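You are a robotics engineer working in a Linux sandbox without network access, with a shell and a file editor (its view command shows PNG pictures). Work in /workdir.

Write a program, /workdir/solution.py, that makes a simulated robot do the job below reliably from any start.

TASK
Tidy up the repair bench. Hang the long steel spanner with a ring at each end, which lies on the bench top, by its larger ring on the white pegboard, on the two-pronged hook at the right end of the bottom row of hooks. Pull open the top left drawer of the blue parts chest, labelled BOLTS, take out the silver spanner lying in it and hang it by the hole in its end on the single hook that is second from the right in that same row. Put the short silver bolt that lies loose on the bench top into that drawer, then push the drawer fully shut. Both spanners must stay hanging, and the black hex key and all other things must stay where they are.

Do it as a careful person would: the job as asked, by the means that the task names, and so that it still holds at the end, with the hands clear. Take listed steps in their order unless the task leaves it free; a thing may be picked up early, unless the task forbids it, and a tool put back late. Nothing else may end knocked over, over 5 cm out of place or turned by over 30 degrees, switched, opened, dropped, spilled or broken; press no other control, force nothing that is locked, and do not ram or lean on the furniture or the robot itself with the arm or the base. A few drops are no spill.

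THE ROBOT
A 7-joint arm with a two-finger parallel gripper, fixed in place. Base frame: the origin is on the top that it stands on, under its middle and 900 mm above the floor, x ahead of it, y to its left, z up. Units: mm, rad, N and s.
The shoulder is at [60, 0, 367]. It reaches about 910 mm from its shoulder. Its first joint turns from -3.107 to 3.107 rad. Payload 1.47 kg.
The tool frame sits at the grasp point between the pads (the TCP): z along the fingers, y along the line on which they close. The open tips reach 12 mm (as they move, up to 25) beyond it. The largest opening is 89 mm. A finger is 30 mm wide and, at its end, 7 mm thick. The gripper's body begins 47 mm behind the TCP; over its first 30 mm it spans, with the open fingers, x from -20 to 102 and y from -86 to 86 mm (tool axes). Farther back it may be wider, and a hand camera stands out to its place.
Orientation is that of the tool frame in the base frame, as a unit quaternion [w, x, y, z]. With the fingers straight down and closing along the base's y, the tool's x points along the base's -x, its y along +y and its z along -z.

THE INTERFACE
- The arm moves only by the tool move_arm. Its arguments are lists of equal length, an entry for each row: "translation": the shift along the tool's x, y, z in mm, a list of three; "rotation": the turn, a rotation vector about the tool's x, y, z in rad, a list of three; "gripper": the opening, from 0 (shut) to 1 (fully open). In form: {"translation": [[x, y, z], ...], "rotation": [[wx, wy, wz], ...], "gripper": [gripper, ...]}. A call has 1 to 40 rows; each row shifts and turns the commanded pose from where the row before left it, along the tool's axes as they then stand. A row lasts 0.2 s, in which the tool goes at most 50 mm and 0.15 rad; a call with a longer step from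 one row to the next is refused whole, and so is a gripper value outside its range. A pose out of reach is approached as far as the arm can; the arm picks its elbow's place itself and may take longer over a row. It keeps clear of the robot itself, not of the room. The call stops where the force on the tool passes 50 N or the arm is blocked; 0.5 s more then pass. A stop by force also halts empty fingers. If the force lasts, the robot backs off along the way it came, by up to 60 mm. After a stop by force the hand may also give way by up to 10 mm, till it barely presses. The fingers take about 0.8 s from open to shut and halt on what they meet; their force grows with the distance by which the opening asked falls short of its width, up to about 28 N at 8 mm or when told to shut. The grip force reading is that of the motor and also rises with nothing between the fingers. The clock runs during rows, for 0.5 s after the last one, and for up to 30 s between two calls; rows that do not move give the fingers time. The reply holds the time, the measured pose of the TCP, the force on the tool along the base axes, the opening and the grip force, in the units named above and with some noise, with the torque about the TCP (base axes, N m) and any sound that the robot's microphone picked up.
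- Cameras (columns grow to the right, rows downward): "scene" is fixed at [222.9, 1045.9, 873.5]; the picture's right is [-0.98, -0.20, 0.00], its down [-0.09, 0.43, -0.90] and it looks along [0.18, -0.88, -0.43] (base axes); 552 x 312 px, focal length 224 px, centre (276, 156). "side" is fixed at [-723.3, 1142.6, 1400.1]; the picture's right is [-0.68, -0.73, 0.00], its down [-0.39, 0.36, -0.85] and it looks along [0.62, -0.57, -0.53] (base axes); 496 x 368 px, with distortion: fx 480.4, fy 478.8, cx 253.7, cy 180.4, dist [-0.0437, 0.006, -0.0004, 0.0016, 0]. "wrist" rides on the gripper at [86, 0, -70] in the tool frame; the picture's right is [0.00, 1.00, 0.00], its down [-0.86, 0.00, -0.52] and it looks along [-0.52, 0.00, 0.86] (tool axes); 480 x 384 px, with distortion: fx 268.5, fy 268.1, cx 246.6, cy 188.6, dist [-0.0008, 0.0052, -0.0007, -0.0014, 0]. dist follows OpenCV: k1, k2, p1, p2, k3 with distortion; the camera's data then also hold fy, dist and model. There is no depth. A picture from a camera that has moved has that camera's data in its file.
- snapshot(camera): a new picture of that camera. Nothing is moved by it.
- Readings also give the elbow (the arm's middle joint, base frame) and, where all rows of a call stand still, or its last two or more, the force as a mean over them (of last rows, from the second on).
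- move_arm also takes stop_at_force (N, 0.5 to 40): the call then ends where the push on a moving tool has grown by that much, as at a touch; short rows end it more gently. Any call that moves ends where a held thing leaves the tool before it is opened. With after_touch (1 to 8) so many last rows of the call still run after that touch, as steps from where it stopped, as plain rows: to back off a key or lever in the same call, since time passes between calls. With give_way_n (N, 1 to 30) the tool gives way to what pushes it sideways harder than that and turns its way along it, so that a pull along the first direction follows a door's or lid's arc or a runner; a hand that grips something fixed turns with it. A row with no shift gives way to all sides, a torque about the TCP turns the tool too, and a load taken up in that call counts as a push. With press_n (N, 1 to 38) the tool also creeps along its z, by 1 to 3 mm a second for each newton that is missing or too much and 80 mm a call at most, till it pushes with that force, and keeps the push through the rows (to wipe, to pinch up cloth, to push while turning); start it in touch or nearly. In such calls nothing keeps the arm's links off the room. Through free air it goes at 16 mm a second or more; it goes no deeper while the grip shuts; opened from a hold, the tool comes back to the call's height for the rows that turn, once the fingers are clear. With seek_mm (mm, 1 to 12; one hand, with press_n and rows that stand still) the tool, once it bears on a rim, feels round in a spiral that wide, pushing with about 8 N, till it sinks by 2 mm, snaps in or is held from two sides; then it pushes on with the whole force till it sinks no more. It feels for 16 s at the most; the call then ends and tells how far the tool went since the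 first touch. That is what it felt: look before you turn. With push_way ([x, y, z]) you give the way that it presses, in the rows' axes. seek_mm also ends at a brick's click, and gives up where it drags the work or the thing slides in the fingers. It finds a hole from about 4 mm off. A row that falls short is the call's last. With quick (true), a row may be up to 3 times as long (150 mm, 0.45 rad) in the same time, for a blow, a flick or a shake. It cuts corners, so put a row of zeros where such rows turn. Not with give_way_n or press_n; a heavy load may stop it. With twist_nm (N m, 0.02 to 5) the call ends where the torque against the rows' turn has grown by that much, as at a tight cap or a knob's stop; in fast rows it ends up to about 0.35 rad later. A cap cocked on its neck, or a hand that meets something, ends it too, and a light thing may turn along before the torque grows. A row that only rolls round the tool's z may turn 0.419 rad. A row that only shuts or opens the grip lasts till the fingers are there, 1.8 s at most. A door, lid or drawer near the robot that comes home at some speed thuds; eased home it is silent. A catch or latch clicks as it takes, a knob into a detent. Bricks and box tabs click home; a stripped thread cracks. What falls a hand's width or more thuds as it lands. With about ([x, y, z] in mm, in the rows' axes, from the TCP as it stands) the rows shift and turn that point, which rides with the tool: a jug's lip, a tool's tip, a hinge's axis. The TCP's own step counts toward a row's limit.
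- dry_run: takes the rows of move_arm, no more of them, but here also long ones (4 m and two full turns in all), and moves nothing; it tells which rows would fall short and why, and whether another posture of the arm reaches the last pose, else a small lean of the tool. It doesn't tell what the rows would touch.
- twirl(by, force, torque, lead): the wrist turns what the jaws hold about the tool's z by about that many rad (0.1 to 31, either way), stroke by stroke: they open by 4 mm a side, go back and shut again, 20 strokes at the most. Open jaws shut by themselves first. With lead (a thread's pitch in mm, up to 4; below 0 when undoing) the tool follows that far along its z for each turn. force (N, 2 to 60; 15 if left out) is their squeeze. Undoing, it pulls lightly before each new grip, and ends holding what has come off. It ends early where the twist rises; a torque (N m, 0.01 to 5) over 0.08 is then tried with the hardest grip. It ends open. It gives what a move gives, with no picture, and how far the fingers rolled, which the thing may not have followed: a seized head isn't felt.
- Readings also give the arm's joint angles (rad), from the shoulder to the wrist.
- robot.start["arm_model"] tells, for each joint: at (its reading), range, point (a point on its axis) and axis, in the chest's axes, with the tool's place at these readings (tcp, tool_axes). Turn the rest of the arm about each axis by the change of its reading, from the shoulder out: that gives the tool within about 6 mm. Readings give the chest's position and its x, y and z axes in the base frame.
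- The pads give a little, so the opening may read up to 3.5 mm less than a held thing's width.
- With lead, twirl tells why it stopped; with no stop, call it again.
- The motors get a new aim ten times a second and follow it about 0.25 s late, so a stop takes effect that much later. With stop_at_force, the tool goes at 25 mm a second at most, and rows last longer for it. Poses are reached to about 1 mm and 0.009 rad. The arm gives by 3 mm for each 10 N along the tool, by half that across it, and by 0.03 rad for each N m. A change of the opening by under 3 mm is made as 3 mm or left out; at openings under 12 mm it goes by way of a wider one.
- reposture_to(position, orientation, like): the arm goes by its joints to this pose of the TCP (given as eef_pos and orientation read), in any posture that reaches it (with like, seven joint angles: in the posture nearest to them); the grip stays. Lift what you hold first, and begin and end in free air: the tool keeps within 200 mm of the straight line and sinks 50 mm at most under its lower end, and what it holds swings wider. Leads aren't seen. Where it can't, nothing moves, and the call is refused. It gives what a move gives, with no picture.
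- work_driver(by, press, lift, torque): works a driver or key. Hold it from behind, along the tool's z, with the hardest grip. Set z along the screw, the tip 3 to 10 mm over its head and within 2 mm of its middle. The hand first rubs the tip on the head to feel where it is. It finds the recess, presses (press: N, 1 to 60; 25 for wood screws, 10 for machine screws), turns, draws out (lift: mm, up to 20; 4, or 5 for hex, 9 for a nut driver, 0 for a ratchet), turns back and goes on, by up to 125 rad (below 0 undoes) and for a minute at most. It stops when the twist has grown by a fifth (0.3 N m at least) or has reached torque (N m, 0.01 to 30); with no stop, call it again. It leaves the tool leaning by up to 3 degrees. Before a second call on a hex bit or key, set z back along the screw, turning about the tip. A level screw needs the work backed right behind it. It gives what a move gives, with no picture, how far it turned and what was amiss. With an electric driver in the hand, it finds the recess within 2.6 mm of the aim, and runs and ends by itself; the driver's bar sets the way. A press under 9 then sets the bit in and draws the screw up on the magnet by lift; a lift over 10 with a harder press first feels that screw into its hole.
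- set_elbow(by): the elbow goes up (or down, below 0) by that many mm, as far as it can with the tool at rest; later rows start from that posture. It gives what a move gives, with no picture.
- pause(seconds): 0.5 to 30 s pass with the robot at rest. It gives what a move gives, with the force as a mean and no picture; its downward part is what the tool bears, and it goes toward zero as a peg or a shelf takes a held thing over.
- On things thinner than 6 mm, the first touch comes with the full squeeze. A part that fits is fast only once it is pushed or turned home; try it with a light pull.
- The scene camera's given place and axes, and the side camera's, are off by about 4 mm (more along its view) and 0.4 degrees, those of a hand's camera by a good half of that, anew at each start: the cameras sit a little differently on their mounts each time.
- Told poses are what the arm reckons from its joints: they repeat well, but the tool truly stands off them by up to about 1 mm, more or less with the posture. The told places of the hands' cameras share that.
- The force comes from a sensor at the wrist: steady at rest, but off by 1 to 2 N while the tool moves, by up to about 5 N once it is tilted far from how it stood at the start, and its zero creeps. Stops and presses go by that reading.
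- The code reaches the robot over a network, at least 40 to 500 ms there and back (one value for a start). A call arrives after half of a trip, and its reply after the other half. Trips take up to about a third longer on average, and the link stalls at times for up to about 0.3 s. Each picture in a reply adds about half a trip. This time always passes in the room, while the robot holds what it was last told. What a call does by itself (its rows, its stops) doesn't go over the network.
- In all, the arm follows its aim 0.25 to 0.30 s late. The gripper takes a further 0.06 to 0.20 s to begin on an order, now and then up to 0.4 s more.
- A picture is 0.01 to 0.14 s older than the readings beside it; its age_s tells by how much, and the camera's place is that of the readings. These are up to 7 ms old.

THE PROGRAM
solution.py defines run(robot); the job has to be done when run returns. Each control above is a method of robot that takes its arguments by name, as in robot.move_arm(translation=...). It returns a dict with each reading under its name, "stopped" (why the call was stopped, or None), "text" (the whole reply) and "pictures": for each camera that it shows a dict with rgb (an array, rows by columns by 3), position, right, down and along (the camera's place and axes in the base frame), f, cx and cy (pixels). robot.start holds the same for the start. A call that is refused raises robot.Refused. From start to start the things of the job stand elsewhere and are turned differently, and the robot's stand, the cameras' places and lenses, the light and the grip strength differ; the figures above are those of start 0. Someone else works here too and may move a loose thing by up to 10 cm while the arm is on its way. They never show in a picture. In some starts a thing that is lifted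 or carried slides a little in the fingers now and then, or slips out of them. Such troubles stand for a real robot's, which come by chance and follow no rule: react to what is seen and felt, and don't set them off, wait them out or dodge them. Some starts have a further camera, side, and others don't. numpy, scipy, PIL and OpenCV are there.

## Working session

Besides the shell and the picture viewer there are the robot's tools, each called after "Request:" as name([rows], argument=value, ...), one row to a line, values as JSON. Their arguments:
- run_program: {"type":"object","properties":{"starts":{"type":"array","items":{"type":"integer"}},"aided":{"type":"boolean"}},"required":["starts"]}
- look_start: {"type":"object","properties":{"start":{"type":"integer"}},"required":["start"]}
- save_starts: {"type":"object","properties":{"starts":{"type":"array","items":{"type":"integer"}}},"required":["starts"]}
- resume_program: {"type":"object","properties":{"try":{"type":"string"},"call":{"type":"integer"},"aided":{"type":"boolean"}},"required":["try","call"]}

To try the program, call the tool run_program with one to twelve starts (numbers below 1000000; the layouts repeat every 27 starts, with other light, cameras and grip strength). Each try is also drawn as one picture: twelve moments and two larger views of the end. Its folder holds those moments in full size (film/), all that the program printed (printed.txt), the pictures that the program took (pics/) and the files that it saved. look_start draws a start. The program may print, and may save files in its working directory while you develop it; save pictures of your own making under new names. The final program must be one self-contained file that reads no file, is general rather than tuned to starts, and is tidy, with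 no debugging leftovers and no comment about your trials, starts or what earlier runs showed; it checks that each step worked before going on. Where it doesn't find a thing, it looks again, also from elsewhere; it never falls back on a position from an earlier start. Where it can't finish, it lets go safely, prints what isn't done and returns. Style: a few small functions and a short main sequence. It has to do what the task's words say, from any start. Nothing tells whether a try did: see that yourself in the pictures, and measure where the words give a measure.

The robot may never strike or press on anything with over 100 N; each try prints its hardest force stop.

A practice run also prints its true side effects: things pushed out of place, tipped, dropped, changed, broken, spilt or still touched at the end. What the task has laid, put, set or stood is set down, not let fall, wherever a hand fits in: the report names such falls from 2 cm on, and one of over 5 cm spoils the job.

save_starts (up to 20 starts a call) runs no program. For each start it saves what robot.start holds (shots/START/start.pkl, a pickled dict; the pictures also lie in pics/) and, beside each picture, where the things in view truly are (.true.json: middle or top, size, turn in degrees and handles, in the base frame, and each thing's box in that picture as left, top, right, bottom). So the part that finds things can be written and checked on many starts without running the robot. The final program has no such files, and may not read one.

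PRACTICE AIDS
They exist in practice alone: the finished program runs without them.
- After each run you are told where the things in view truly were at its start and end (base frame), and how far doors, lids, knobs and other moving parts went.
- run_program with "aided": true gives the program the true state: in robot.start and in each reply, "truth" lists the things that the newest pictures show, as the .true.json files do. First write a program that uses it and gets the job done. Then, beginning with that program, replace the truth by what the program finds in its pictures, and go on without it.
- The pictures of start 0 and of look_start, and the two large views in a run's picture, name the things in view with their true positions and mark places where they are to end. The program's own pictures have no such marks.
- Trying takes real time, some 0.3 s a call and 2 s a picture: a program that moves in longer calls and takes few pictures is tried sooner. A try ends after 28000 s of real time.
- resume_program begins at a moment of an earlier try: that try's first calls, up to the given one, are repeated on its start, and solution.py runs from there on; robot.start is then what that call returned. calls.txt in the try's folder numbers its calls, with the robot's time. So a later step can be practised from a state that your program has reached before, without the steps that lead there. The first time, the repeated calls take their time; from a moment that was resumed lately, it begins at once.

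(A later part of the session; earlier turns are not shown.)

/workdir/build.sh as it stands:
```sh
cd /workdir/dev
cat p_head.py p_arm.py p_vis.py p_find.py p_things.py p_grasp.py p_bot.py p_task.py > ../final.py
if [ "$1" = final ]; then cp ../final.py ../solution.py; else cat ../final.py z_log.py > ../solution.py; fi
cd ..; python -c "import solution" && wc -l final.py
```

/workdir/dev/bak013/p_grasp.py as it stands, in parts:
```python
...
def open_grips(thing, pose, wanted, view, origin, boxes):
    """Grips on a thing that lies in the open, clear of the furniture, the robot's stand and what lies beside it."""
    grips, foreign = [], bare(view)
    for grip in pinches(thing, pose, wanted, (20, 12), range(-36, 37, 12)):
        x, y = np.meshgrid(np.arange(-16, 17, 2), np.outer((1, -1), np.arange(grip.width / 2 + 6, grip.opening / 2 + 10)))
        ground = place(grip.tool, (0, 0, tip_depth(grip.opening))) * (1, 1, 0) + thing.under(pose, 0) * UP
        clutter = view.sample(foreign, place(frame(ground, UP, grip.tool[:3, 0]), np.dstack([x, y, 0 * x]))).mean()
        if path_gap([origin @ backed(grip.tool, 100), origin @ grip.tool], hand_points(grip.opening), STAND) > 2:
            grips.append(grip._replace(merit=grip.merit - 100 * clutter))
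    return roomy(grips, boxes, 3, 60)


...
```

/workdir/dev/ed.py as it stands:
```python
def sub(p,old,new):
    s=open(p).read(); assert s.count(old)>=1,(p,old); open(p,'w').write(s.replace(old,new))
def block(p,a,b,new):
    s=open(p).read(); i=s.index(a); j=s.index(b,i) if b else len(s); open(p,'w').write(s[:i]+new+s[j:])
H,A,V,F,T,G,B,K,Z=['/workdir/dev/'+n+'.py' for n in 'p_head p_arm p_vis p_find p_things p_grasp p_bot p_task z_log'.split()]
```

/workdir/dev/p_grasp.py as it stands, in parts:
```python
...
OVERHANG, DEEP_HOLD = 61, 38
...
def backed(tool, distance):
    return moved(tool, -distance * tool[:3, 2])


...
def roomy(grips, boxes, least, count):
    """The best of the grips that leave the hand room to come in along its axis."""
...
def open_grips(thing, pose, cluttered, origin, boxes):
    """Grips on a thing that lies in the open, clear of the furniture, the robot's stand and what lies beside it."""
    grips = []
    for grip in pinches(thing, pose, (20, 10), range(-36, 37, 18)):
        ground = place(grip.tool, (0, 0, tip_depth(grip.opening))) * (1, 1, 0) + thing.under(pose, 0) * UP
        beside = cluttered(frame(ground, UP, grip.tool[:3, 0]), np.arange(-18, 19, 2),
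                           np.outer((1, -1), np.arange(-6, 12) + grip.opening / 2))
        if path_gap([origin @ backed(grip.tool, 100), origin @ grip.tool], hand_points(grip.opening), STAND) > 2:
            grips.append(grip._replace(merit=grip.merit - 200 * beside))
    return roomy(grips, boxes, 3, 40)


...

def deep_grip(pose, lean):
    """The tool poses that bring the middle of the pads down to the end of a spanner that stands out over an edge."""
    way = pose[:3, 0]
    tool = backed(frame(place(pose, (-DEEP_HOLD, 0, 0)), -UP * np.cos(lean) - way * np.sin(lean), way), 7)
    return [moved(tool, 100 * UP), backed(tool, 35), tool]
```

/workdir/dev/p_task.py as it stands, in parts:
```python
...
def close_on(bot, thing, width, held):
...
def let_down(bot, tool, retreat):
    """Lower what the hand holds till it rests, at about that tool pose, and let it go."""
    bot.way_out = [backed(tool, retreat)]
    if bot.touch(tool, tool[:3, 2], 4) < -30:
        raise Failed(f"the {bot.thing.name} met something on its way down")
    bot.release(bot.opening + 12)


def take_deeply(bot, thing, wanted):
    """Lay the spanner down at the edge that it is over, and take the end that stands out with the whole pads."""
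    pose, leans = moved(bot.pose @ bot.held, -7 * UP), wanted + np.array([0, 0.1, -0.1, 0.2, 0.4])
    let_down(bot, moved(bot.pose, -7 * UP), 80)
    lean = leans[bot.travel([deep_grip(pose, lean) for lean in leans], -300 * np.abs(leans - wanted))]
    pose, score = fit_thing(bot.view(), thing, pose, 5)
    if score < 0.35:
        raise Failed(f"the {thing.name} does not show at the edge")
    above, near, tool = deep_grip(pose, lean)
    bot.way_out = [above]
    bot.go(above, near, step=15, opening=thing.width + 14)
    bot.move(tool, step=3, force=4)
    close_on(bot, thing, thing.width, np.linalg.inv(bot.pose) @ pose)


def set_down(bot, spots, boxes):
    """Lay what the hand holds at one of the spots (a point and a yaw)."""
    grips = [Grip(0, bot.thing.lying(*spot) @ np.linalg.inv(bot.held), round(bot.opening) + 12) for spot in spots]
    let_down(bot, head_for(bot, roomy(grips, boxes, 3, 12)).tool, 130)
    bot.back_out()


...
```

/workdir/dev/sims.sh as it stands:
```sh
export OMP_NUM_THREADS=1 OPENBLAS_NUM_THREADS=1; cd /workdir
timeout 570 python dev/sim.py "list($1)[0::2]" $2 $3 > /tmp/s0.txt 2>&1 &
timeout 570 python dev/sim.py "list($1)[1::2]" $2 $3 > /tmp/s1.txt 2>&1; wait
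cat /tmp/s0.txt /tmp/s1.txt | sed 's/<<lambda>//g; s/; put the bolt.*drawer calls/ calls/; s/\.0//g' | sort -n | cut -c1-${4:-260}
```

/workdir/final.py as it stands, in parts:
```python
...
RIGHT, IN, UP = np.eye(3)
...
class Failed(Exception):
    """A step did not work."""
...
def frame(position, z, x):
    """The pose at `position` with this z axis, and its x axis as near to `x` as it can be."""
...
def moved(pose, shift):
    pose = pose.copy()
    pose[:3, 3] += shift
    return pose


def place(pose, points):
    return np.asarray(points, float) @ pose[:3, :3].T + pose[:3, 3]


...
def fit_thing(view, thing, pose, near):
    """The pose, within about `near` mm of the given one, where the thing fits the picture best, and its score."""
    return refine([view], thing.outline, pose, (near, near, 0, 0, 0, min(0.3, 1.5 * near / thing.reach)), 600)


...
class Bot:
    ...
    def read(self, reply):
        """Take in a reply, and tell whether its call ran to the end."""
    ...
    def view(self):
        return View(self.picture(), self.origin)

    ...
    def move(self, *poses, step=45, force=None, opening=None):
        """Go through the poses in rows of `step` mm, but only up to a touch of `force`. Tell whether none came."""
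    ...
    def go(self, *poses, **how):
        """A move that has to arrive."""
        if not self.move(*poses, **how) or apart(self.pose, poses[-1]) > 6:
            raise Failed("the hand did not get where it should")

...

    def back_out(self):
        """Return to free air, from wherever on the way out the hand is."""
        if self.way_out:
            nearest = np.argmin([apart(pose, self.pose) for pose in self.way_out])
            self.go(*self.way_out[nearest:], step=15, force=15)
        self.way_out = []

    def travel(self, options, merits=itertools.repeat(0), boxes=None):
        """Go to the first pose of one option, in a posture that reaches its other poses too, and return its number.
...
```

```bash
cd /workdir && cat > /tmp/e.py <<'E'
exec(open('/workdir/dev/ed.py').read())
sub(G,'range(-36, 37, 18)','range(-36, 37, 12)'); sub(G,'roomy(grips, boxes, 3, 40)','roomy(grips, boxes, 3, 60)')
block(G,'def deep_grip(',None,'''def deep_grip(pose, lean):
    """Tool poses that bring the middle of the pads from over the bench to the end of a spanner that stands out over an edge."""
    way = pose[:3, 0]
    tool = backed(frame(place(pose, (-DEEP_HOLD, 0, 0)), -UP * np.cos(lean) - way * np.sin(lean), way), 7)
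    above = moved(backed(tool, 35), 30 * UP)
    return [moved(above, (0, np.clip(-200 - tool[1, 3], -140, 140), 60)), above, backed(tool, 35), tool]
''')
block(K,'def take_deeply(','def set_down(','''def take_deeply(bot, thing, wanted):
    """Lay the spanner down at the edge that it is over, and take the end that stands out with the whole pads."""
    pose, leans = moved(bot.pose @ bot.held, -7 * UP), wanted + np.array([0, 0.1, -0.1, 0.2, 0.4])
    let_down(bot, moved(bot.pose, -7 * UP), 40)
    bot.way_out.append(moved(bot.way_out[0], (deep_grip(pose, 0)[0] - bot.way_out[0])[:3, 3]))
    lean = leans[bot.travel([deep_grip(pose, lean) for lean in leans], -300 * np.abs(leans - wanted))]
    away, above, *_ = deep_grip(pose, lean)
    bot.way_out = [above, away]
    bot.go(above, step=25, opening=thing.width + 14)
    pose, score = fit_thing(bot.view(), thing, pose, 5)
    if score < 0.35:
        raise Failed(f"the {thing.name} does not show at the edge")
    *_, near, tool = deep_grip(pose, lean)
    if bot.move(near, step=15, force=8):
        bot.move(tool, step=3, force=4)
    close_on(bot, thing, thing.width, np.linalg.inv(bot.pose) @ pose)
    bot.back_out(gently=False)


''')
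sub(B,'''    def back_out(self):''','''    def back_out(self, gently=True):''')
sub(B,'''self.go(*self.way_out[nearest:], step=15, force=15)''','''self.go(*self.way_out[nearest:], step=25, force=15 if gently else None)''')
E
python /tmp/e.py && sh build.sh && time sh dev/sims.sh '[0,1,2,3,4,9,13,20,5,6,7,8,10,11]' 0 0
```

```text
1232 final.py
0 0 base [419, -230] OK calls 125 rep 24 t 264 cpu 30 clr (17, 'box 3 ball 14', 'move<take_deeply<hang')
1 0 base [-331, -281] OK calls 124 rep 21 t 261 cpu 28 clr (20, 'box 3 ball 17', 'move<go<pick_up<hang')
2 0 base [-532, -181] OK calls 123 rep 25 t 253 cpu 24 clr (13, 'box 3 ball 14', 'move<go<pick_up<hang')
3 0 base [419, -231] OK calls 127 rep 30 t 264 cpu 28 clr (14, 'box 1 ball 12', 'move<touch<straddle<pick_up')
4 0 base [-331, -280] OK calls 125 rep 23 t 260 cpu 25 clr (12, 'box 3 ball 17', 'move<go<pick_up<hang')
5 0 base [419, -230] OK calls 130 rep 27 t 274 cpu 35 clr (20, 'box 3 ball 15', 'move<go<take_deeply<hang')
6 0 base [419, -230] OK calls 134 rep 31 t 282 cpu 33 clr (17, 'box 3 ball 14', 'move<take_deeply<hang')
7 0 base [419, -230] OK calls 129 rep 26 t 273 cpu 30 clr (20, 'box 3 ball 14', 'move<take_deeply<hang')
8 0 base [419, -230] OK calls 129 rep 25 t 275 cpu 39 clr (20, 'box 3 ball 15', 'move<take_deeply<hang')
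9 0 base [-331, -281] OK calls 139 rep 36 t 282 cpu 42 clr (9, 'box 3 ball 14', 'move<go<pick_up<hang') rakex1
10 0 base [419, -231] OK calls 127 rep 30 t 264 cpu 28 clr (17, 'box 1 ball 12', 'grip<close_on<pick_up<hang')
11 0 base [-331, -281] OK calls 130 rep 29 t 268 cpu 25 clr (20, 'box 3 ball 14', 'move<go<pick_up<hang')
13 0 base [419, -230] OK calls 135 rep 35 t 280 cpu 30 clr (20, 'box 3 ball 15', 'move<go<back_out<take_deeply')
20 0 base [419, -231] OK calls 119 rep 32 t 252 cpu 24 clr (18, 'box 1 ball 12', 'grip<close_on<pick_up<hang')
real	3m40.874s
user	6m59.877s
sys	0m2.570s
```

Request:
run_program(starts=[21,20], aided=true)

```text
start 21: the program ran to its end; ended at 3024 s after 1018 calls; force stops 0; side effects: none; picture: runs/014_start21/film.png
truly, at the start (base frame, mm): 19 mm ring spanner middle [268.0, -156.0, 3.0], turned -45.0 degrees; bottom right pegboard hook top [558.0, 37.0, 723.0], turned -45.0 degrees; bolts drawer middle [562.0, -53.0, 297.0], slid to 0.0 (shut 0.0, open 120.0); bottom third pegboard hook top [383.0, 222.0, 723.0], turned -45.0 degrees; axle bolt middle [222.0, -93.0, 9.0], turned -21.0 degrees; inner tube box middle [445.0, 162.0, 588.0], turned -45.0 degrees; brake pads box middle [360.0, 247.0, 558.0], turned -45.0 degrees; 13 mm ring spanner middle [563.0, 42.0, 854.0], turned -45.0 degrees; 15 mm ring spanner middle [437.0, 168.0, 848.0], turned -45.0 degrees; caps drawer middle [562.0, -53.0, 207.0], slid to 0.0 (shut 0.0, open 120.0); nuts drawer middle [700.0, -191.0, 297.0], slid to 0.0 (shut 0.0, open 120.0)
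truly, at the end (base frame, mm): 19 mm ring spanner middle [548.0, 43.0, 634.0], turned 135.0 degrees; bolts drawer middle [477.0, -138.0, 297.0], slid to 119.7 (shut 0.0, open 120.0); spanner middle [469.0, -133.0, 284.0], turned -100.0 degrees; bottom third pegboard hook top [383.0, 222.0, 723.0], turned -45.0 degrees; axle bolt middle [222.0, -93.0, 9.0], turned -21.0 degrees; bolts drawer top [463.0, -152.0, 278.0], turned -45.0 degrees; caps drawer middle [562.0, -53.0, 207.0], slid to 0.0 (shut 0.0, open 120.0); nuts drawer middle [700.0, -191.0, 297.0], slid to 0.0 (shut 0.0, open 120.0); links drawer middle [700.0, -191.0, 207.0], slid to 0.0 (shut 0.0, open 120.0); spokes drawer middle [562.0, -53.0, 117.0], slid to 0.0 (shut 0.0, open 120.0); inner tube box middle [445.0, 162.0, 588.0], turned -45.0 degrees; pads drawer middle [700.0, -191.0, 117.0], slid to 0.0 (shut 0.0, open 120.0); brake pads box middle [360.0, 247.0, 558.0], turned -45.0 degrees; spacers drawer middle [562.0, -53.0, 28.0], slid to 0.0 (shut 0.0, open 120.0); washers drawer middle [838.0, -329.0, 297.0], slid to 0.0 (shut 0.0, open 120.0)
truly, parts that move: bolts drawer slides from 0 (shut) to 120 (open) mm: 0 at the start, 0 to 120 on the way, 119.7 at the end; caps drawer slides from 0 (shut) to 120 (open) mm: 0 at the start, 0 to 0 on the way, 0 at the end; nuts drawer slides from 0 (shut) to 120 (open) mm: 0 at the start, 0 to 0 on the way, 0 at the end; spokes drawer slides from 0 (shut) to 120 (open) mm: 0 at the start, 0 to 0 on the way, 0 at the end; spacers drawer slides from 0 (shut) to 120 (open) mm: 0 at the start, 0 to 0 on the way, 0 at the end; links drawer slides from 0 (shut) to 120 (open) mm: 0 at the start, 0 to 0 on the way, 0 at the end; pads drawer slides from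 0 (shut) to 120 (open) mm: 0 at the start, 0 to 0 on the way, 0 at the end; bearings drawer slides from 0 (shut) to 120 (open) mm: 0 at the start, 0 to 0 on the way, 0 at the end
Trouble: the ring spanner slipped out of the fingers
Trouble: the silver spanner could not be taken
Trouble: the silver spanner could not be taken
Trouble: the silver spanner could not be taken
Trouble: the silver spanner could not be taken
Trouble: the silver spanner could not be taken
Trouble: the silver spanner could not be taken
Trouble: the silver spanner could not be taken
Trouble: the silver spanner could not be taken
Trouble: the silver spanner could not be taken
Not done: hang the silver spanner; put the bolt into the drawer; shut the drawer

start 20: the program ran to its end; ended at 304 s after 125 calls; force stops 0; side effects: none; picture: runs/014_start20/film.png
truly, at the start (base frame, mm): 19 mm ring spanner middle [450.0, -29.0, 3.0], turned 180.0 degrees; bottom right pegboard hook top [382.0, -371.0, 723.0], turned -180.0 degrees; bolts drawer middle [315.0, -310.0, 297.0], slid to 0.0 (shut 0.0, open 120.0); spanner middle [336.0, -314.0, 284.0], turned -122.0 degrees; bottom third pegboard hook top [636.0, -378.0, 723.0], turned -180.0 degrees; axle bolt middle [592.0, 0.0, 9.0], turned 122.0 degrees; bolts drawer top [315.0, -290.0, 278.0], turned -180.0 degrees
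truly, at the end (base frame, mm): 19 mm ring spanner middle [372.0, -372.0, 634.0], turned 1.0 degrees; bottom right pegboard hook top [382.0, -371.0, 723.0], turned -180.0 degrees; bolts drawer middle [315.0, -190.0, 297.0], slid to 120.0 (shut 0.0, open 120.0); spanner middle [273.0, -148.0, 321.0], turned -32.0 degrees; bottom third pegboard hook top [636.0, -378.0, 723.0], turned -180.0 degrees; axle bolt middle [592.0, 0.0, 9.0], turned 122.0 degrees; bolts drawer top [315.0, -170.0, 278.0], turned -180.0 degrees; caps drawer middle [315.0, -310.0, 207.0], slid to 0.0 (shut 0.0, open 120.0); nuts drawer middle [120.0, -310.0, 297.0], slid to 0.0 (shut 0.0, open 120.0); inner tube box middle [550.0, -379.0, 588.0], turned -180.0 degrees; spokes drawer middle [315.0, -310.0, 117.0], slid to 0.0 (shut 0.0, open 120.0); links drawer middle [120.0, -310.0, 207.0], slid to 0.0 (shut 0.0, open 120.0); brake pads box middle [670.0, -379.0, 558.0], turned -180.0 degrees; pads drawer middle [120.0, -310.0, 117.0], slid to 0.0 (shut 0.0, open 120.0)
truly, parts that move: bolts drawer slides from 0 (shut) to 120 (open) mm: 0 at the start, 0 to 120 on the way, 120 at the end; caps drawer slides from 0 (shut) to 120 (open) mm: 0 at the start, 0 to 0 on the way, 0 at the end; spokes drawer slides from 0 (shut) to 120 (open) mm: 0 at the start, 0 to 0 on the way, 0 at the end; spacers drawer slides from 0 (shut) to 120 (open) mm: 0 at the start, 0 to 0 on the way, 0 at the end; pads drawer slides from 0 (shut) to 120 (open) mm: 0 at the start, 0 to 0 on the way, 0 at the end; links drawer slides from 0 (shut) to 120 (open) mm: 0 at the start, 0 to 0 on the way, 0 at the end; bearings drawer slides from 0 (shut) to 120 (open) mm: 0 at the start, 0 to 0 on the way, 0 at the end;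 nuts drawer slides from 0 (shut) to 120 (open) mm: 0 at the start, 0 to 0 on the way, 0 at the end
Trouble: the silver spanner slipped out of the fingers
Trouble: the arm found no way
Trouble: the arm found no way
Trouble: the arm found no way
Trouble: the arm found no way
Trouble: the arm found no way
Trouble: the arm found no way
Trouble: the arm found no way
Trouble: the arm found no way
Not done: hang the silver spanner; put the bolt into the drawer; shut the drawer
```

```bash
cd /workdir && cut -c1-200 runs/014_start21/dbg.txt | grep -v "truth axle" | sed -n 1,150p
```

```text
   FIT#0 __init__<_i score 1.36 at [-0.1  0.3  1.8] yaw 0.5 d [-0.1  0.3  1.8] [0.  0.  0.5]
   FIT#1 fit<find_bench score 0.53 at [430.4 -36.7   0. ] yaw -44.9 d [12.1  2.6  0. ] [0.  0.  0.1]
1 6s move<go 3 [  8.  -60.5 589.3] F [-0.5 -0.2  0.2] op 88.7 0.1  
2 10s move<follow 11 [ -88.4 -125.8  385.3] F [-0.4 -0.7  0.3] op 88.7 0.0  
     truth 19 mm ring spanner [ -30.9 -199.1    3. ] 0 90
   FIT#2 fit<find_bench score 0.44 at [431.  -36.9   0. ] yaw -44.9 d [0.5 0.3 0. ] [ 0.  0. -0.]
4 17s move<follow 6 [ -87.7 -125.2  384.3] F [-0.1 -0.6  0.4] op 88.7 0.0  
     truth 19 mm ring spanner [ -31.3 -199.4    3. ] 0 90
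   CAND ring spanner | [ -33.7 -279.5    3. ] yaw -91.2 1.31 | [ -33.7 -279.     3. ] yaw 167.7 0.57 | [163.2  16.2   3. ] yaw 172.6 0.52
   FIT#3 search<pick_up score 0.67 at [ -33.  -280.3    3. ] yaw -90.3 d [0.8 0.7 0. ] [0. 0. 1.]
   FIT#4 search<pick_up score 0.64 at [ -32.4 -120.2    3. ] yaw 89.9 d [0.3 2.1 0. ] [0.  0.  1.1]
6 27s follow<travel R [ -51.8 -151.1  337. ] F [-0.  -0.8  0.5] op 88.7 0.0 [1.1, -1.2, -1.0, 2.3, -0.7, 2.0, -1.7] 
7 29s follow<travel R [ -26.2 -184.4  290. ] F [-0.1 -0.7  0.8] op 88.7 0.0 [1.0, -1.2, -1.1, 2.4, -0.8, 1.9, -0.9] 
8 31s follow<travel R [ -20.2 -202.7  244.8] F [ 0.1 -1.   0. ] op 88.7 0.1 [0.9, -1.3, -1.2, 2.5, -1.0, 1.8, -0.1] 
9 33s follow<travel R [ -20.5 -212.2  205.8] F [-0.4 -0.4  0.1] op 88.7 0.0 [0.8, -1.3, -1.2, 2.6, -1.1, 1.7, 0.8] 
10 36s follow<travel R [ -26.1 -211.7  175.5] F [-0.1 -0.6 -0.1] op 88.7 0.0 [0.7, -1.4, -1.3, 2.7, -1.2, 1.6, 1.7] 
11 38s follow<travel R [ -32.6 -200.1  155.3] F [-0.3 -0.4  0.2] op 88.7 0.1 [0.6, -1.4, -1.4, 2.9, -1.4, 1.5, 2.6] 
     truth 19 mm ring spanner [ -31.3 -199.4    3. ] 0 90
   FIT#5 straddle<pick_up score 0.72 at [ -30.6 -279.     3. ] yaw -90.1 d [-1.3  2.4  0. ] [0.  0.  0.1]
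   FIT#6 straddle<pick_up score 0.70 at [ -30.8 -120.6    3. ] yaw 90.0 d [ 0.7 -1.5  0. ] [0.  0.  0.3]
13 41s grip<straddle 1 [ -32.4 -200.3  155.4] F [-0.1 -0.4 -0.1] op 32.5 0.0  
14 46s move<go 9 [ -30.3 -198.6   61. ] F [ 0.1 -0.1 -0.1] op 32.5 0.1  
     truth 19 mm ring spanner [ -31.3 -199.4    3. ] 0 90
   FIT#7 straddle<pick_up score 0.65 at [ -30.1 -278.6    3. ] yaw -90.0 d [-0.4  0.5  0. ] [0.  0.  0.1]
16 50s move<touch 3 [ -29.7 -199.2   32.2] F [-0.6  0.  -0.1] op 32.5 0.1  
17 52s move<touch 17 [ -30.3 -198.8   25.4] F [-0.2 -0.6  0.5] op 32.5 0.2  stopped in row 9: the force on the tool changed by as much as was asked; th
18 54s move<straddle 2 [ -30.3 -198.6   26.3] F [-0.4 -0.6  0.1] op 32.5 0.2  
19 56s grip<close_on 1 [ -30.2 -198.7   26.2] F [-0.3 -0.4  0. ] op 12.1 22.8  
20 59s move<go 14 [ -29.6 -381.7   32.5] F [ 0.1 -0.1 -0.1] op 0.0 19.0  stopped in row 14: the held thing left the tool; the commanded pose is now 
PRINT Trouble: the ring spanner slipped out of the fingers
21 63s move<follow 11 [  30.7 -254.3  244.6] F [-0.1  0.   0.3] op 0.0 18.9  
22 66s move<follow 11 [-138.3 -125.6  385.1] F [ 0.1 -0.2  0.5] op 0.0 19.0  
23 68s grip<look_at 1 [-137.9 -125.7  385. ] F [-0.2 -0.4  0.3] op 88.7 0.0  
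     truth 19 mm ring spanner [ -30.1 -340.8    3. ] 1 90
   CAND ring spanner | [ -31.7 -262.5    3. ] yaw 91.2 0.91 | [277.2  12.8   3. ] yaw 4.9 0.47 | [ -30.1 -262.4    3. ] yaw 17.3 0.44
   FIT#8 search<pick_up score 0.44 at [ -29.1 -258.5    3. ] yaw 90.1 d [ 4.  -2.7  0. ] [ 0.   0.  -1.1]
   FIT#9 search<pick_up score 0.43 at [ -28.4 -418.8    3. ] yaw -89.8 d [-2.7 -0.1  0. ] [ 0.  0. -1.]
25 78s move<follow 11 [ -59.4 -219.7  283.7] F [-0.6 -0.8  0.7] op 88.7 0.0  
     truth 19 mm ring spanner [ -30.1 -340.8    3. ] 1 90
   CAND ring spanner | [ -31.7 -262.5    3. ] yaw 91.2 1.11 | [ -31.9 -262.4    3. ] yaw 162.7 0.60 | [ -28.3 -449.5    3. ] yaw -88.8 0.53
   FIT#10 search<pick_up score 0.63 at [ -31.2 -261.1    3. ] yaw 91.2 d [ 1.4 -0.6  0. ] [ 0.  0. -0.]
   FIT#11 search<pick_up score 0.62 at [ -29.7 -419.1    3. ] yaw -90.3 d [-2.4 -1.3  0. ] [ 0.   0.  -1.5]
27 88s follow<travel R [ -29.5 -339.1  155.7] F [0.1 0.5 0.1] op 88.7 0.1 [0.1, -1.5, -1.4, 2.8, -1.4, 1.6, 2.2] 
     truth 19 mm ring spanner [ -30.1 -340.8    3. ] 1 90
   FIT#12 straddle<pick_up score 0.65 at [ -29.2 -420.8    3. ] yaw -89.5 d [1.7 0.5 0. ] [0.  0.  0.8]
   FIT#13 straddle<pick_up score 0.62 at [ -30.7 -260.1    3. ] yaw 90.6 d [-0.   1.8  0. ] [0.  0.  0.9]
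29 91s grip<straddle 1 [ -29.4 -339.1  155.4] F [-0.4  0.1  0.2] op 31.6 0.0  
30 96s move<go 9 [ -29.5 -341.    60.9] F [-0.4 -0.2  0. ] op 31.6 0.1  
     truth 19 mm ring spanner [ -30.1 -340.8    3. ] 1 90
   FIT#14 straddle<pick_up score 0.68 at [ -29.3 -420.4    3. ] yaw -89.6 d [-0.4 -0.1  0. ] [ 0.   0.  -0.1]
32 99s move<touch 3 [ -30.1 -340.1   32.6] F [-0.4 -0.1  0. ] op 31.6 0.1  
33 103s move<touch 18 [ -29.6 -339.8   25.4] F [-0.3 -0.3  0.3] op 31.6 0.8  stopped in row 11: the force on the tool changed by as much as was asked; t
34 104s move<straddle 2 [ -30.7 -340.4   26.6] F [-0.2 -0.2 -0.2] op 31.6 0.0  
35 106s grip<close_on 1 [ -30.5 -340.4   26.5] F [-0.8 -0.2  0.7] op 12.1 23.3  
36 109s move<go 11 [ -29.7 -381.3   31.9] F [-0.4  0.  -1. ] op 12.1 23.1  
37 110s move<touch 2 [ -29.7 -380.9   32. ] F [-0.4 -0.1 -0.8] op 12.1 22.8  
38 114s move<touch 18 [ -29.5 -380.9   26.5] F [-0.1 -0.4  0.3] op 12.1 22.8  stopped in row 10: the force on the tool changed by as much as was asked; t
39 115s grip<release 1 [ -29.5 -380.9   26.5] F [-0.3  0.  -0.1] op 24.5 0.0  
40 122s move<go 8 [ -30.4 -282.8  133.6] F [-0.1 -0.1  0.2] op 24.5 0.0  
41 125s follow<travel R [ -29.4 -266.   130.4] F [-0.5 -0.5  0.9] op 24.5 0.0 [0.7, -0.8, -1.4, 2.8, -1.4, 1.2, 2.7] 
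42 128s move<go 8 [ -30.5 -407.    70.5] F [-0.  -0.7  1. ] op 24.5 0.1  
     truth 19 mm ring spanner [ -30.2 -381.8    2. ] 0 91
   FIT#15 take_deeply<hang score 0.57 at [ -29.7 -460.5    2.2] yaw -90.5 d [-0.8 -0.1  0. ] [ 0.   0.  -0.6]
44 132s move<take_deeply 3 [ -29.1 -404.6   40.3] F [-0.4 -0.6  1. ] op 24.5 0.1  
45 135s move<take_deeply 13 [ -29.4 -419.7    9.6] F [-0.5 -0.2  0.8] op 24.5 0.1  
46 137s grip<close_on 1 [ -29.4 -419.5    9.6] F [-0.6  0.1  0.8] op 12.1 22.6  
47 140s move<go 11 [ -29.8 -265.8  130.2] F [-0.4 -0.5 -0.4] op 12.1 23.4  
48 144s follow<travel R [ -19.9 -244.2  169.3] F [-0.4 -1.  -0.6] op 12.1 22.8 [0.5, -0.7, -1.3, 2.7, -1.0, 1.2, 1.9] 
49 147s follow<travel R [  -1.1 -207.9  224.1] F [-0.2 -0.8 -1.5] op 12.1 23.0 [0.4, -0.7, -1.1, 2.6, -0.6, 1.2, 1.1] 
50 149s follow<travel R [  23.  -165.1  298.2] F [-0.8 -0.5 -2. ] op 12.1 23.2 [0.3, -0.7, -1.0, 2.5, -0.2, 1.2, 0.3] 
51 151s follow<travel R [  47.6 -124.4  393.4] F [-0.1  0.  -2.5] op 12.1 23.0 [0.2, -0.7, -0.8, 2.4, 0.1, 1.2, -0.4] 
52 152s follow<travel R [ 42.3 -84.7 432.4] F [-0.4  0.1 -2.5] op 12.1 23.1 [0.2, -0.7, -0.7, 2.4, 0.3, 1.1, -0.9] 
53 154s follow<travel R [ 37. -48. 470.] F [-0.4  0.1 -2.2] op 12.1 22.8 [0.1, -0.7, -0.6, 2.4, 0.5, 1.1, -1.4] 
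54 158s move<go 15 [ 99.5  41.2 714.4] F [ 0.8  0.3 -0.8] op 12.1 22.9  
     truth 19 mm ring spanner [100.5  55.  675. ] 180 5
   FIT#16 see_hold<see_hold score 0.94 at [ 3.3 -0.1  8.5] yaw -0.3 d [-0.1  0.1  0.9] [-0.8 -3.6  0.3]
   FIT#17 see_hold<see_hold score 0.97 at [ 8.1 -0.7  1. ] yaw 1.0 d [1.2 0.6 9.7] [ 0.2 11.2 -0.7]
   FIT#18 see_hold<see_hold score 0.99 at [ 9.8 -0.5 -1. ] yaw 0.6 d [ 1.9  0.4 12.3] [ 0.7 15.  -0.4]
   HOLD ring in tool [35.3 -0.3 20.5] pitch 20.5 true-believed (tool) [-2.4  1.2  3.7]
56 162s move<go 8 [-24.3  41.5 715.2] F [ 0.7 -0.  -0.9] op 12.1 23.2  
     truth 19 mm ring spanner [-23.2  53.  675. ] 181 1
   FIT#19 see_hold<see_hold score 1.09 at [3.5 0.7 8.6] yaw -1.2 d [ 0.2 -0.8  0.9] [ 0.6 -3.6  1.2]
   FIT#20 see_hold<see_hold score 1.09 at [8.4 1.6 1. ] yaw -3.2 d [ 1.5 -1.7  9.9] [ 1.9 11.1  2.6]
   FIT#21 see_hold<see_hold score 1.10 at [ 9.4  0.2 -0.3] yaw -0.2 d [ 1.9 -0.3 11.5] [ 1.5 13.5  0.1]
   HOLD ring in tool [35.5  0.  20.6] pitch 20.5 true-believed (tool) [-2.8 -0.1  4.1]
   FIT#22 see_hook<aim_at_hook score 0.49 at [ 36.  113.9 723.7] yaw -1.5 d [-1.   2.6  1.3] [ 0.   0.  -1.5]
58 168s move<go 14 [ 21.4  69.  731.4] F [ 0.1 -0.  -2. ] op 12.1 22.5  
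     truth 19 mm ring spanner [ 22.8  49.4 695. ] 179 42
   FIT#23 see_hold<see_hold score 0.75 at [2.8 0.4 8.7] yaw -1.4 d [-0.4 -0.5  0.5] [-0.2 -1.7  1.3]
   FIT#24 see_hold<see_hold score 0.68 at [-4.7 -1.7 23. ] yaw -3.2 d [ -1.4   1.7 -15.6] [-1.6  8.3  3. ]
   FIT#25 see_hold<see_hold score 0.82 at [ 9.3 -0.5 -0.8] yaw 0.9 d [ 1.6  0.5 11.8] [ 2.  15.  -0.8]
   HOLD ring in tool [34.4 -0.3 21.8] pitch 22.5 true-believed (tool) [-2.1  0.3  5.2]
   FIT#26 see_hook<aim_at_hook score 0.46 at [ 35.7 114.  724.3] yaw -0.2 d [-0.3  0.   0.5] [ 0.   0.  -0.2]
60 179s move<lower_onto_hook 40 [ 20.3 115.8 684.3] F [ 0.7 -0.3 -1.1] op 12.1 22.7  
61 182s move<lower_onto_hook 6 [ 20.7 128.8 683.4] F [ 0.4 -0.1 -1.1] op 12.1 23.2  
62 185s move<lower_onto_hook 18 [ 20.5 128.9 675.2] F [ 0.8 -0.2  0.5] op 12.1 23.0  stopped in row 12: the force on the tool changed by as much as was asked; t
63 187s grip<release 1 [ 20.5 128.9 675.1] F [ 0.9 -0.1  0.4] op 36.0 0.0  
64 190s move<go 4 [ 19.5  69.4 674.2] F [0.2 0.5 0.4] op 36.0 0.0  
65 192s move<go 3 [ 21.4  19.5 683.2] F [ 0.9 -0.1  0.1] op 88.7 0.0  
     truth 19 mm ring spanner [ 26.4 139.2 634. ] 180 2
   FIT#27 hangs<hang score 0.98 at [ 21.6 134.9 715.7] yaw -133.8 d [2.7 0.3 4.1] [-0.7 -2.   1.9]
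67 196s move<follow 8 [ 42.8  24.5 629.4] F [ 0.1  0.3 -0.2] op 88.7 0.0  
68 200s move<follow 11 [ 71.6  10.  554.2] F [-0.2  0.4 -0.8] op 88.7 0.1  
69 203s move<follow 11 [ 95.5 -29.6 467.3] F [ 0.   0.4 -0.6] op 88.7 0.1  
70 205s follow<travel R [103.4 -98.2 380.4] F [ 0.1  0.6 -0.7] op 88.7 0.1 [-0.2, -0.3, -0.6, 2.3, 0.6, 1.1, 1.4] 
71 206s move<go 2 [103.7 -98.1 380.5] F [ 0.   0.1 -0.8] op 88.7 0.0  
     truth 19 mm ring spanner [ 26.4 139.2 634. ] 180 2
   FIT#28 see_drawer<slide_drawer score 0.79 at [432.2 -34.3   1.7] yaw -45.2 d [-1.   2.7  1.7] [ 0.   0.  -0.3]
   FIT#29 see_drawer<slide_drawer score 0.52 at [-0.2 -0.8  0. ] yaw 0.0 d [-0.2 -0.8  0. ] [0. 0. 0.]
73 209s move<go 3 [104.5 -56.8 330.4] F [-0.1  0.4 -0.5] op 45.0 0.1  
74 212s move<slide_drawer 5 [103.9 -34.1 304.4] F [-0.5  0.1 -0.9] op 45.0 0.1  
75 215s grip<slide_drawer 1 [104.7 -34.4 304.5] F [ 2.1 -0.2 -1. ] op 18.0 23.0  
76 220s move<slide_drawer 9 [ 105.2 -142.7  304.4] F [ 1.4  4.1 -0.5] op 18.0 22.9  
77 223s move<slide_drawer 14 [ 105.2 -154.5  304.6] F [ 1.6  0.2 -0.7] op 18.0 22.4  stopped in row 11: the force on the tool changed by as much as was asked; t
78 225s grip<slide_drawer 1 [ 105.1 -154.4  304.5] F [-0.3  0.3 -0.8] op 45.3 0.0  
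79 230s move<go 6 [ 105.2 -219.5  380.9] F [-0.2  0.2 -1.2] op 45.3 0.0  
80 232s move<go 2 [ 105.2 -219.3  380.7] F [-0.4  0.4 -1.2] op 88.7 0.0  
     truth 19 mm ring spanner [ 26.7 136.6 632.3] 180 2
   FIT#30 see_drawer<slide_drawer score 0.46 at [   0.7 -120.3    0. ] yaw 0.0 d [0.7 0.7 0. ] [0. 0. 0.]
82 236s follow<travel R [  90.3 -170.7  413.8] F [-0.2  0.2 -0.3] op 88.7 0.0 [-0.0, -0.5, -0.6, 2.3, 0.0, 1.2, 0.2] 
83 240s move<follow 11 [  72.4 -106.9  443.4] F [-0.2  0.2 -0.3] op 88.7 0.1  
     truth 19 mm ring spanner [ 26.7 136.6 632.3] 180 2
     truth spanner [109.3 -38.4 282.3] -51 1
   CAND silver spanner | [ 62.5  19.9 283. ] yaw 129.4 0.83 | [180.8  21.7 283. ] yaw 2.8 0.34 | [168.8  32.3 283. ] yaw -2.8 0.31
   FIT#31 search<pick_up score 1.02 at [ 62.4  21.6 283. ] yaw 128.7 d [ 1.4 -1.   0. ] [ 0.   0.  -0.6]
   FIT#32 search<pick_up score 0.59 at [153.3 -96.8 283. ] yaw -54.0 d [-1.9 -3.8  0. ] [ 0.   0.  -3.4]
85 246s follow<travel R [ 99.3 -88.8 439.7] F [-1.2 -0.5 -0.8] op 88.7 0.0 [0.2, -0.4, -0.5, 2.1, -0.1, 1.2, -0.8] 
86 248s move<follow 6 [120.2 -57.9 434.5] F [-0.6 -0.4 -0.2] op 88.7 0.1  
     truth 19 mm ring spanner [ 26.7 136.6 632.3] 180 2
     truth spanner [109.3 -38.4 282.3] -51 1
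   FIT#33 straddle<pick_up score 0.84 at [ 59.9  23.4 283. ] yaw 129.6 d [3.  0.9 0. ] [0.  0.  0.8]
   FIT#34 straddle<pick_up score 0.61 at [153.6 -94.1 283. ] yaw -52.6 d [-2.5 -1.3  0. ] [ 0.   0.  -1.3]
88 251s grip<straddle 1 [120.  -58.1 434.3] F [-0.4 -0.1 -0.2] op 40.3 0.1  
89 256s move<go 9 [117.5 -49.7 338.1] F [-0.4 -0.2  0.1] op 40.3 0.0  
90 258s move<touch 3 [116.2 -46.8 311.2] F [-0.1 -0.1 -0.1] op 40.3 0.1  
91 262s move<touch 18 [116.8 -46.7 304.5] F [-0.4 -0.6  0.4] op 40.3 0.0  stopped in row 11: the force on the tool changed by as much as was asked; t
92 263s move<straddle 2 [116.6 -46.9 305.4] F [-0.6 -0.4 -0.4] op 40.3 0.0  
93 269s move<pick_up 26 [107.4 -53.2 305.6] F [-0.1 -0.1 -0.1] op 37.2 0.1  
94 270s grip<pick_up 1 [107.4 -53.2 305.5] F [-0.4 -0.4 -0.3] op 42.5 0.1  
95 277s move<go 7 [106.5 -53.7 436.2] F [-0.4 -0.3 -0.1] op 42.5 0.1  
96 280s move<follow 6 [ 103.9 -120.1  442.7] F [-0.2 -0.1 -0.7] op 42.5 0.1  
97 282s grip<look_at 1 [ 104.  -120.2  442.8] F [ 0.   0.  -0.8] op 88.3 0.1  
     truth 19 mm ring spanner [ 26.7 136.6 632.3] 180 2
     truth spanner [105.1 -41.3 282.3] -55 1
   CAND silver spanner | [ 61.4  20.1 283. ] yaw 126.6 0.73 | [ 25.9  17.  283. ] yaw -171.6 0.34 | [  27.1 -108.   283. ] yaw 180.0 0.22
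   FIT#35 search<pick_up score 0.98 at [ 61.8  21.9 283. ] yaw 124.9 d [ 1.2 -1.4  0. ] [ 0.   0.  -1.6]
   FIT#36 search<pick_up score 0.59 at [ 144.7 -101.8  283. ] yaw -57.6 d [-2.2 -5.7  0. ] [ 0.   0.  -4.2]
99 288s move<follow 6 [115.5 -65.7 432.3] F [-0.4 -0.1 -0.4] op 88.3 0.2  
     truth 19 mm ring spanner [ 26.7 136.6 632.3] 180 2
     truth spanner [105.1 -41.3 282.3] -55 1
```

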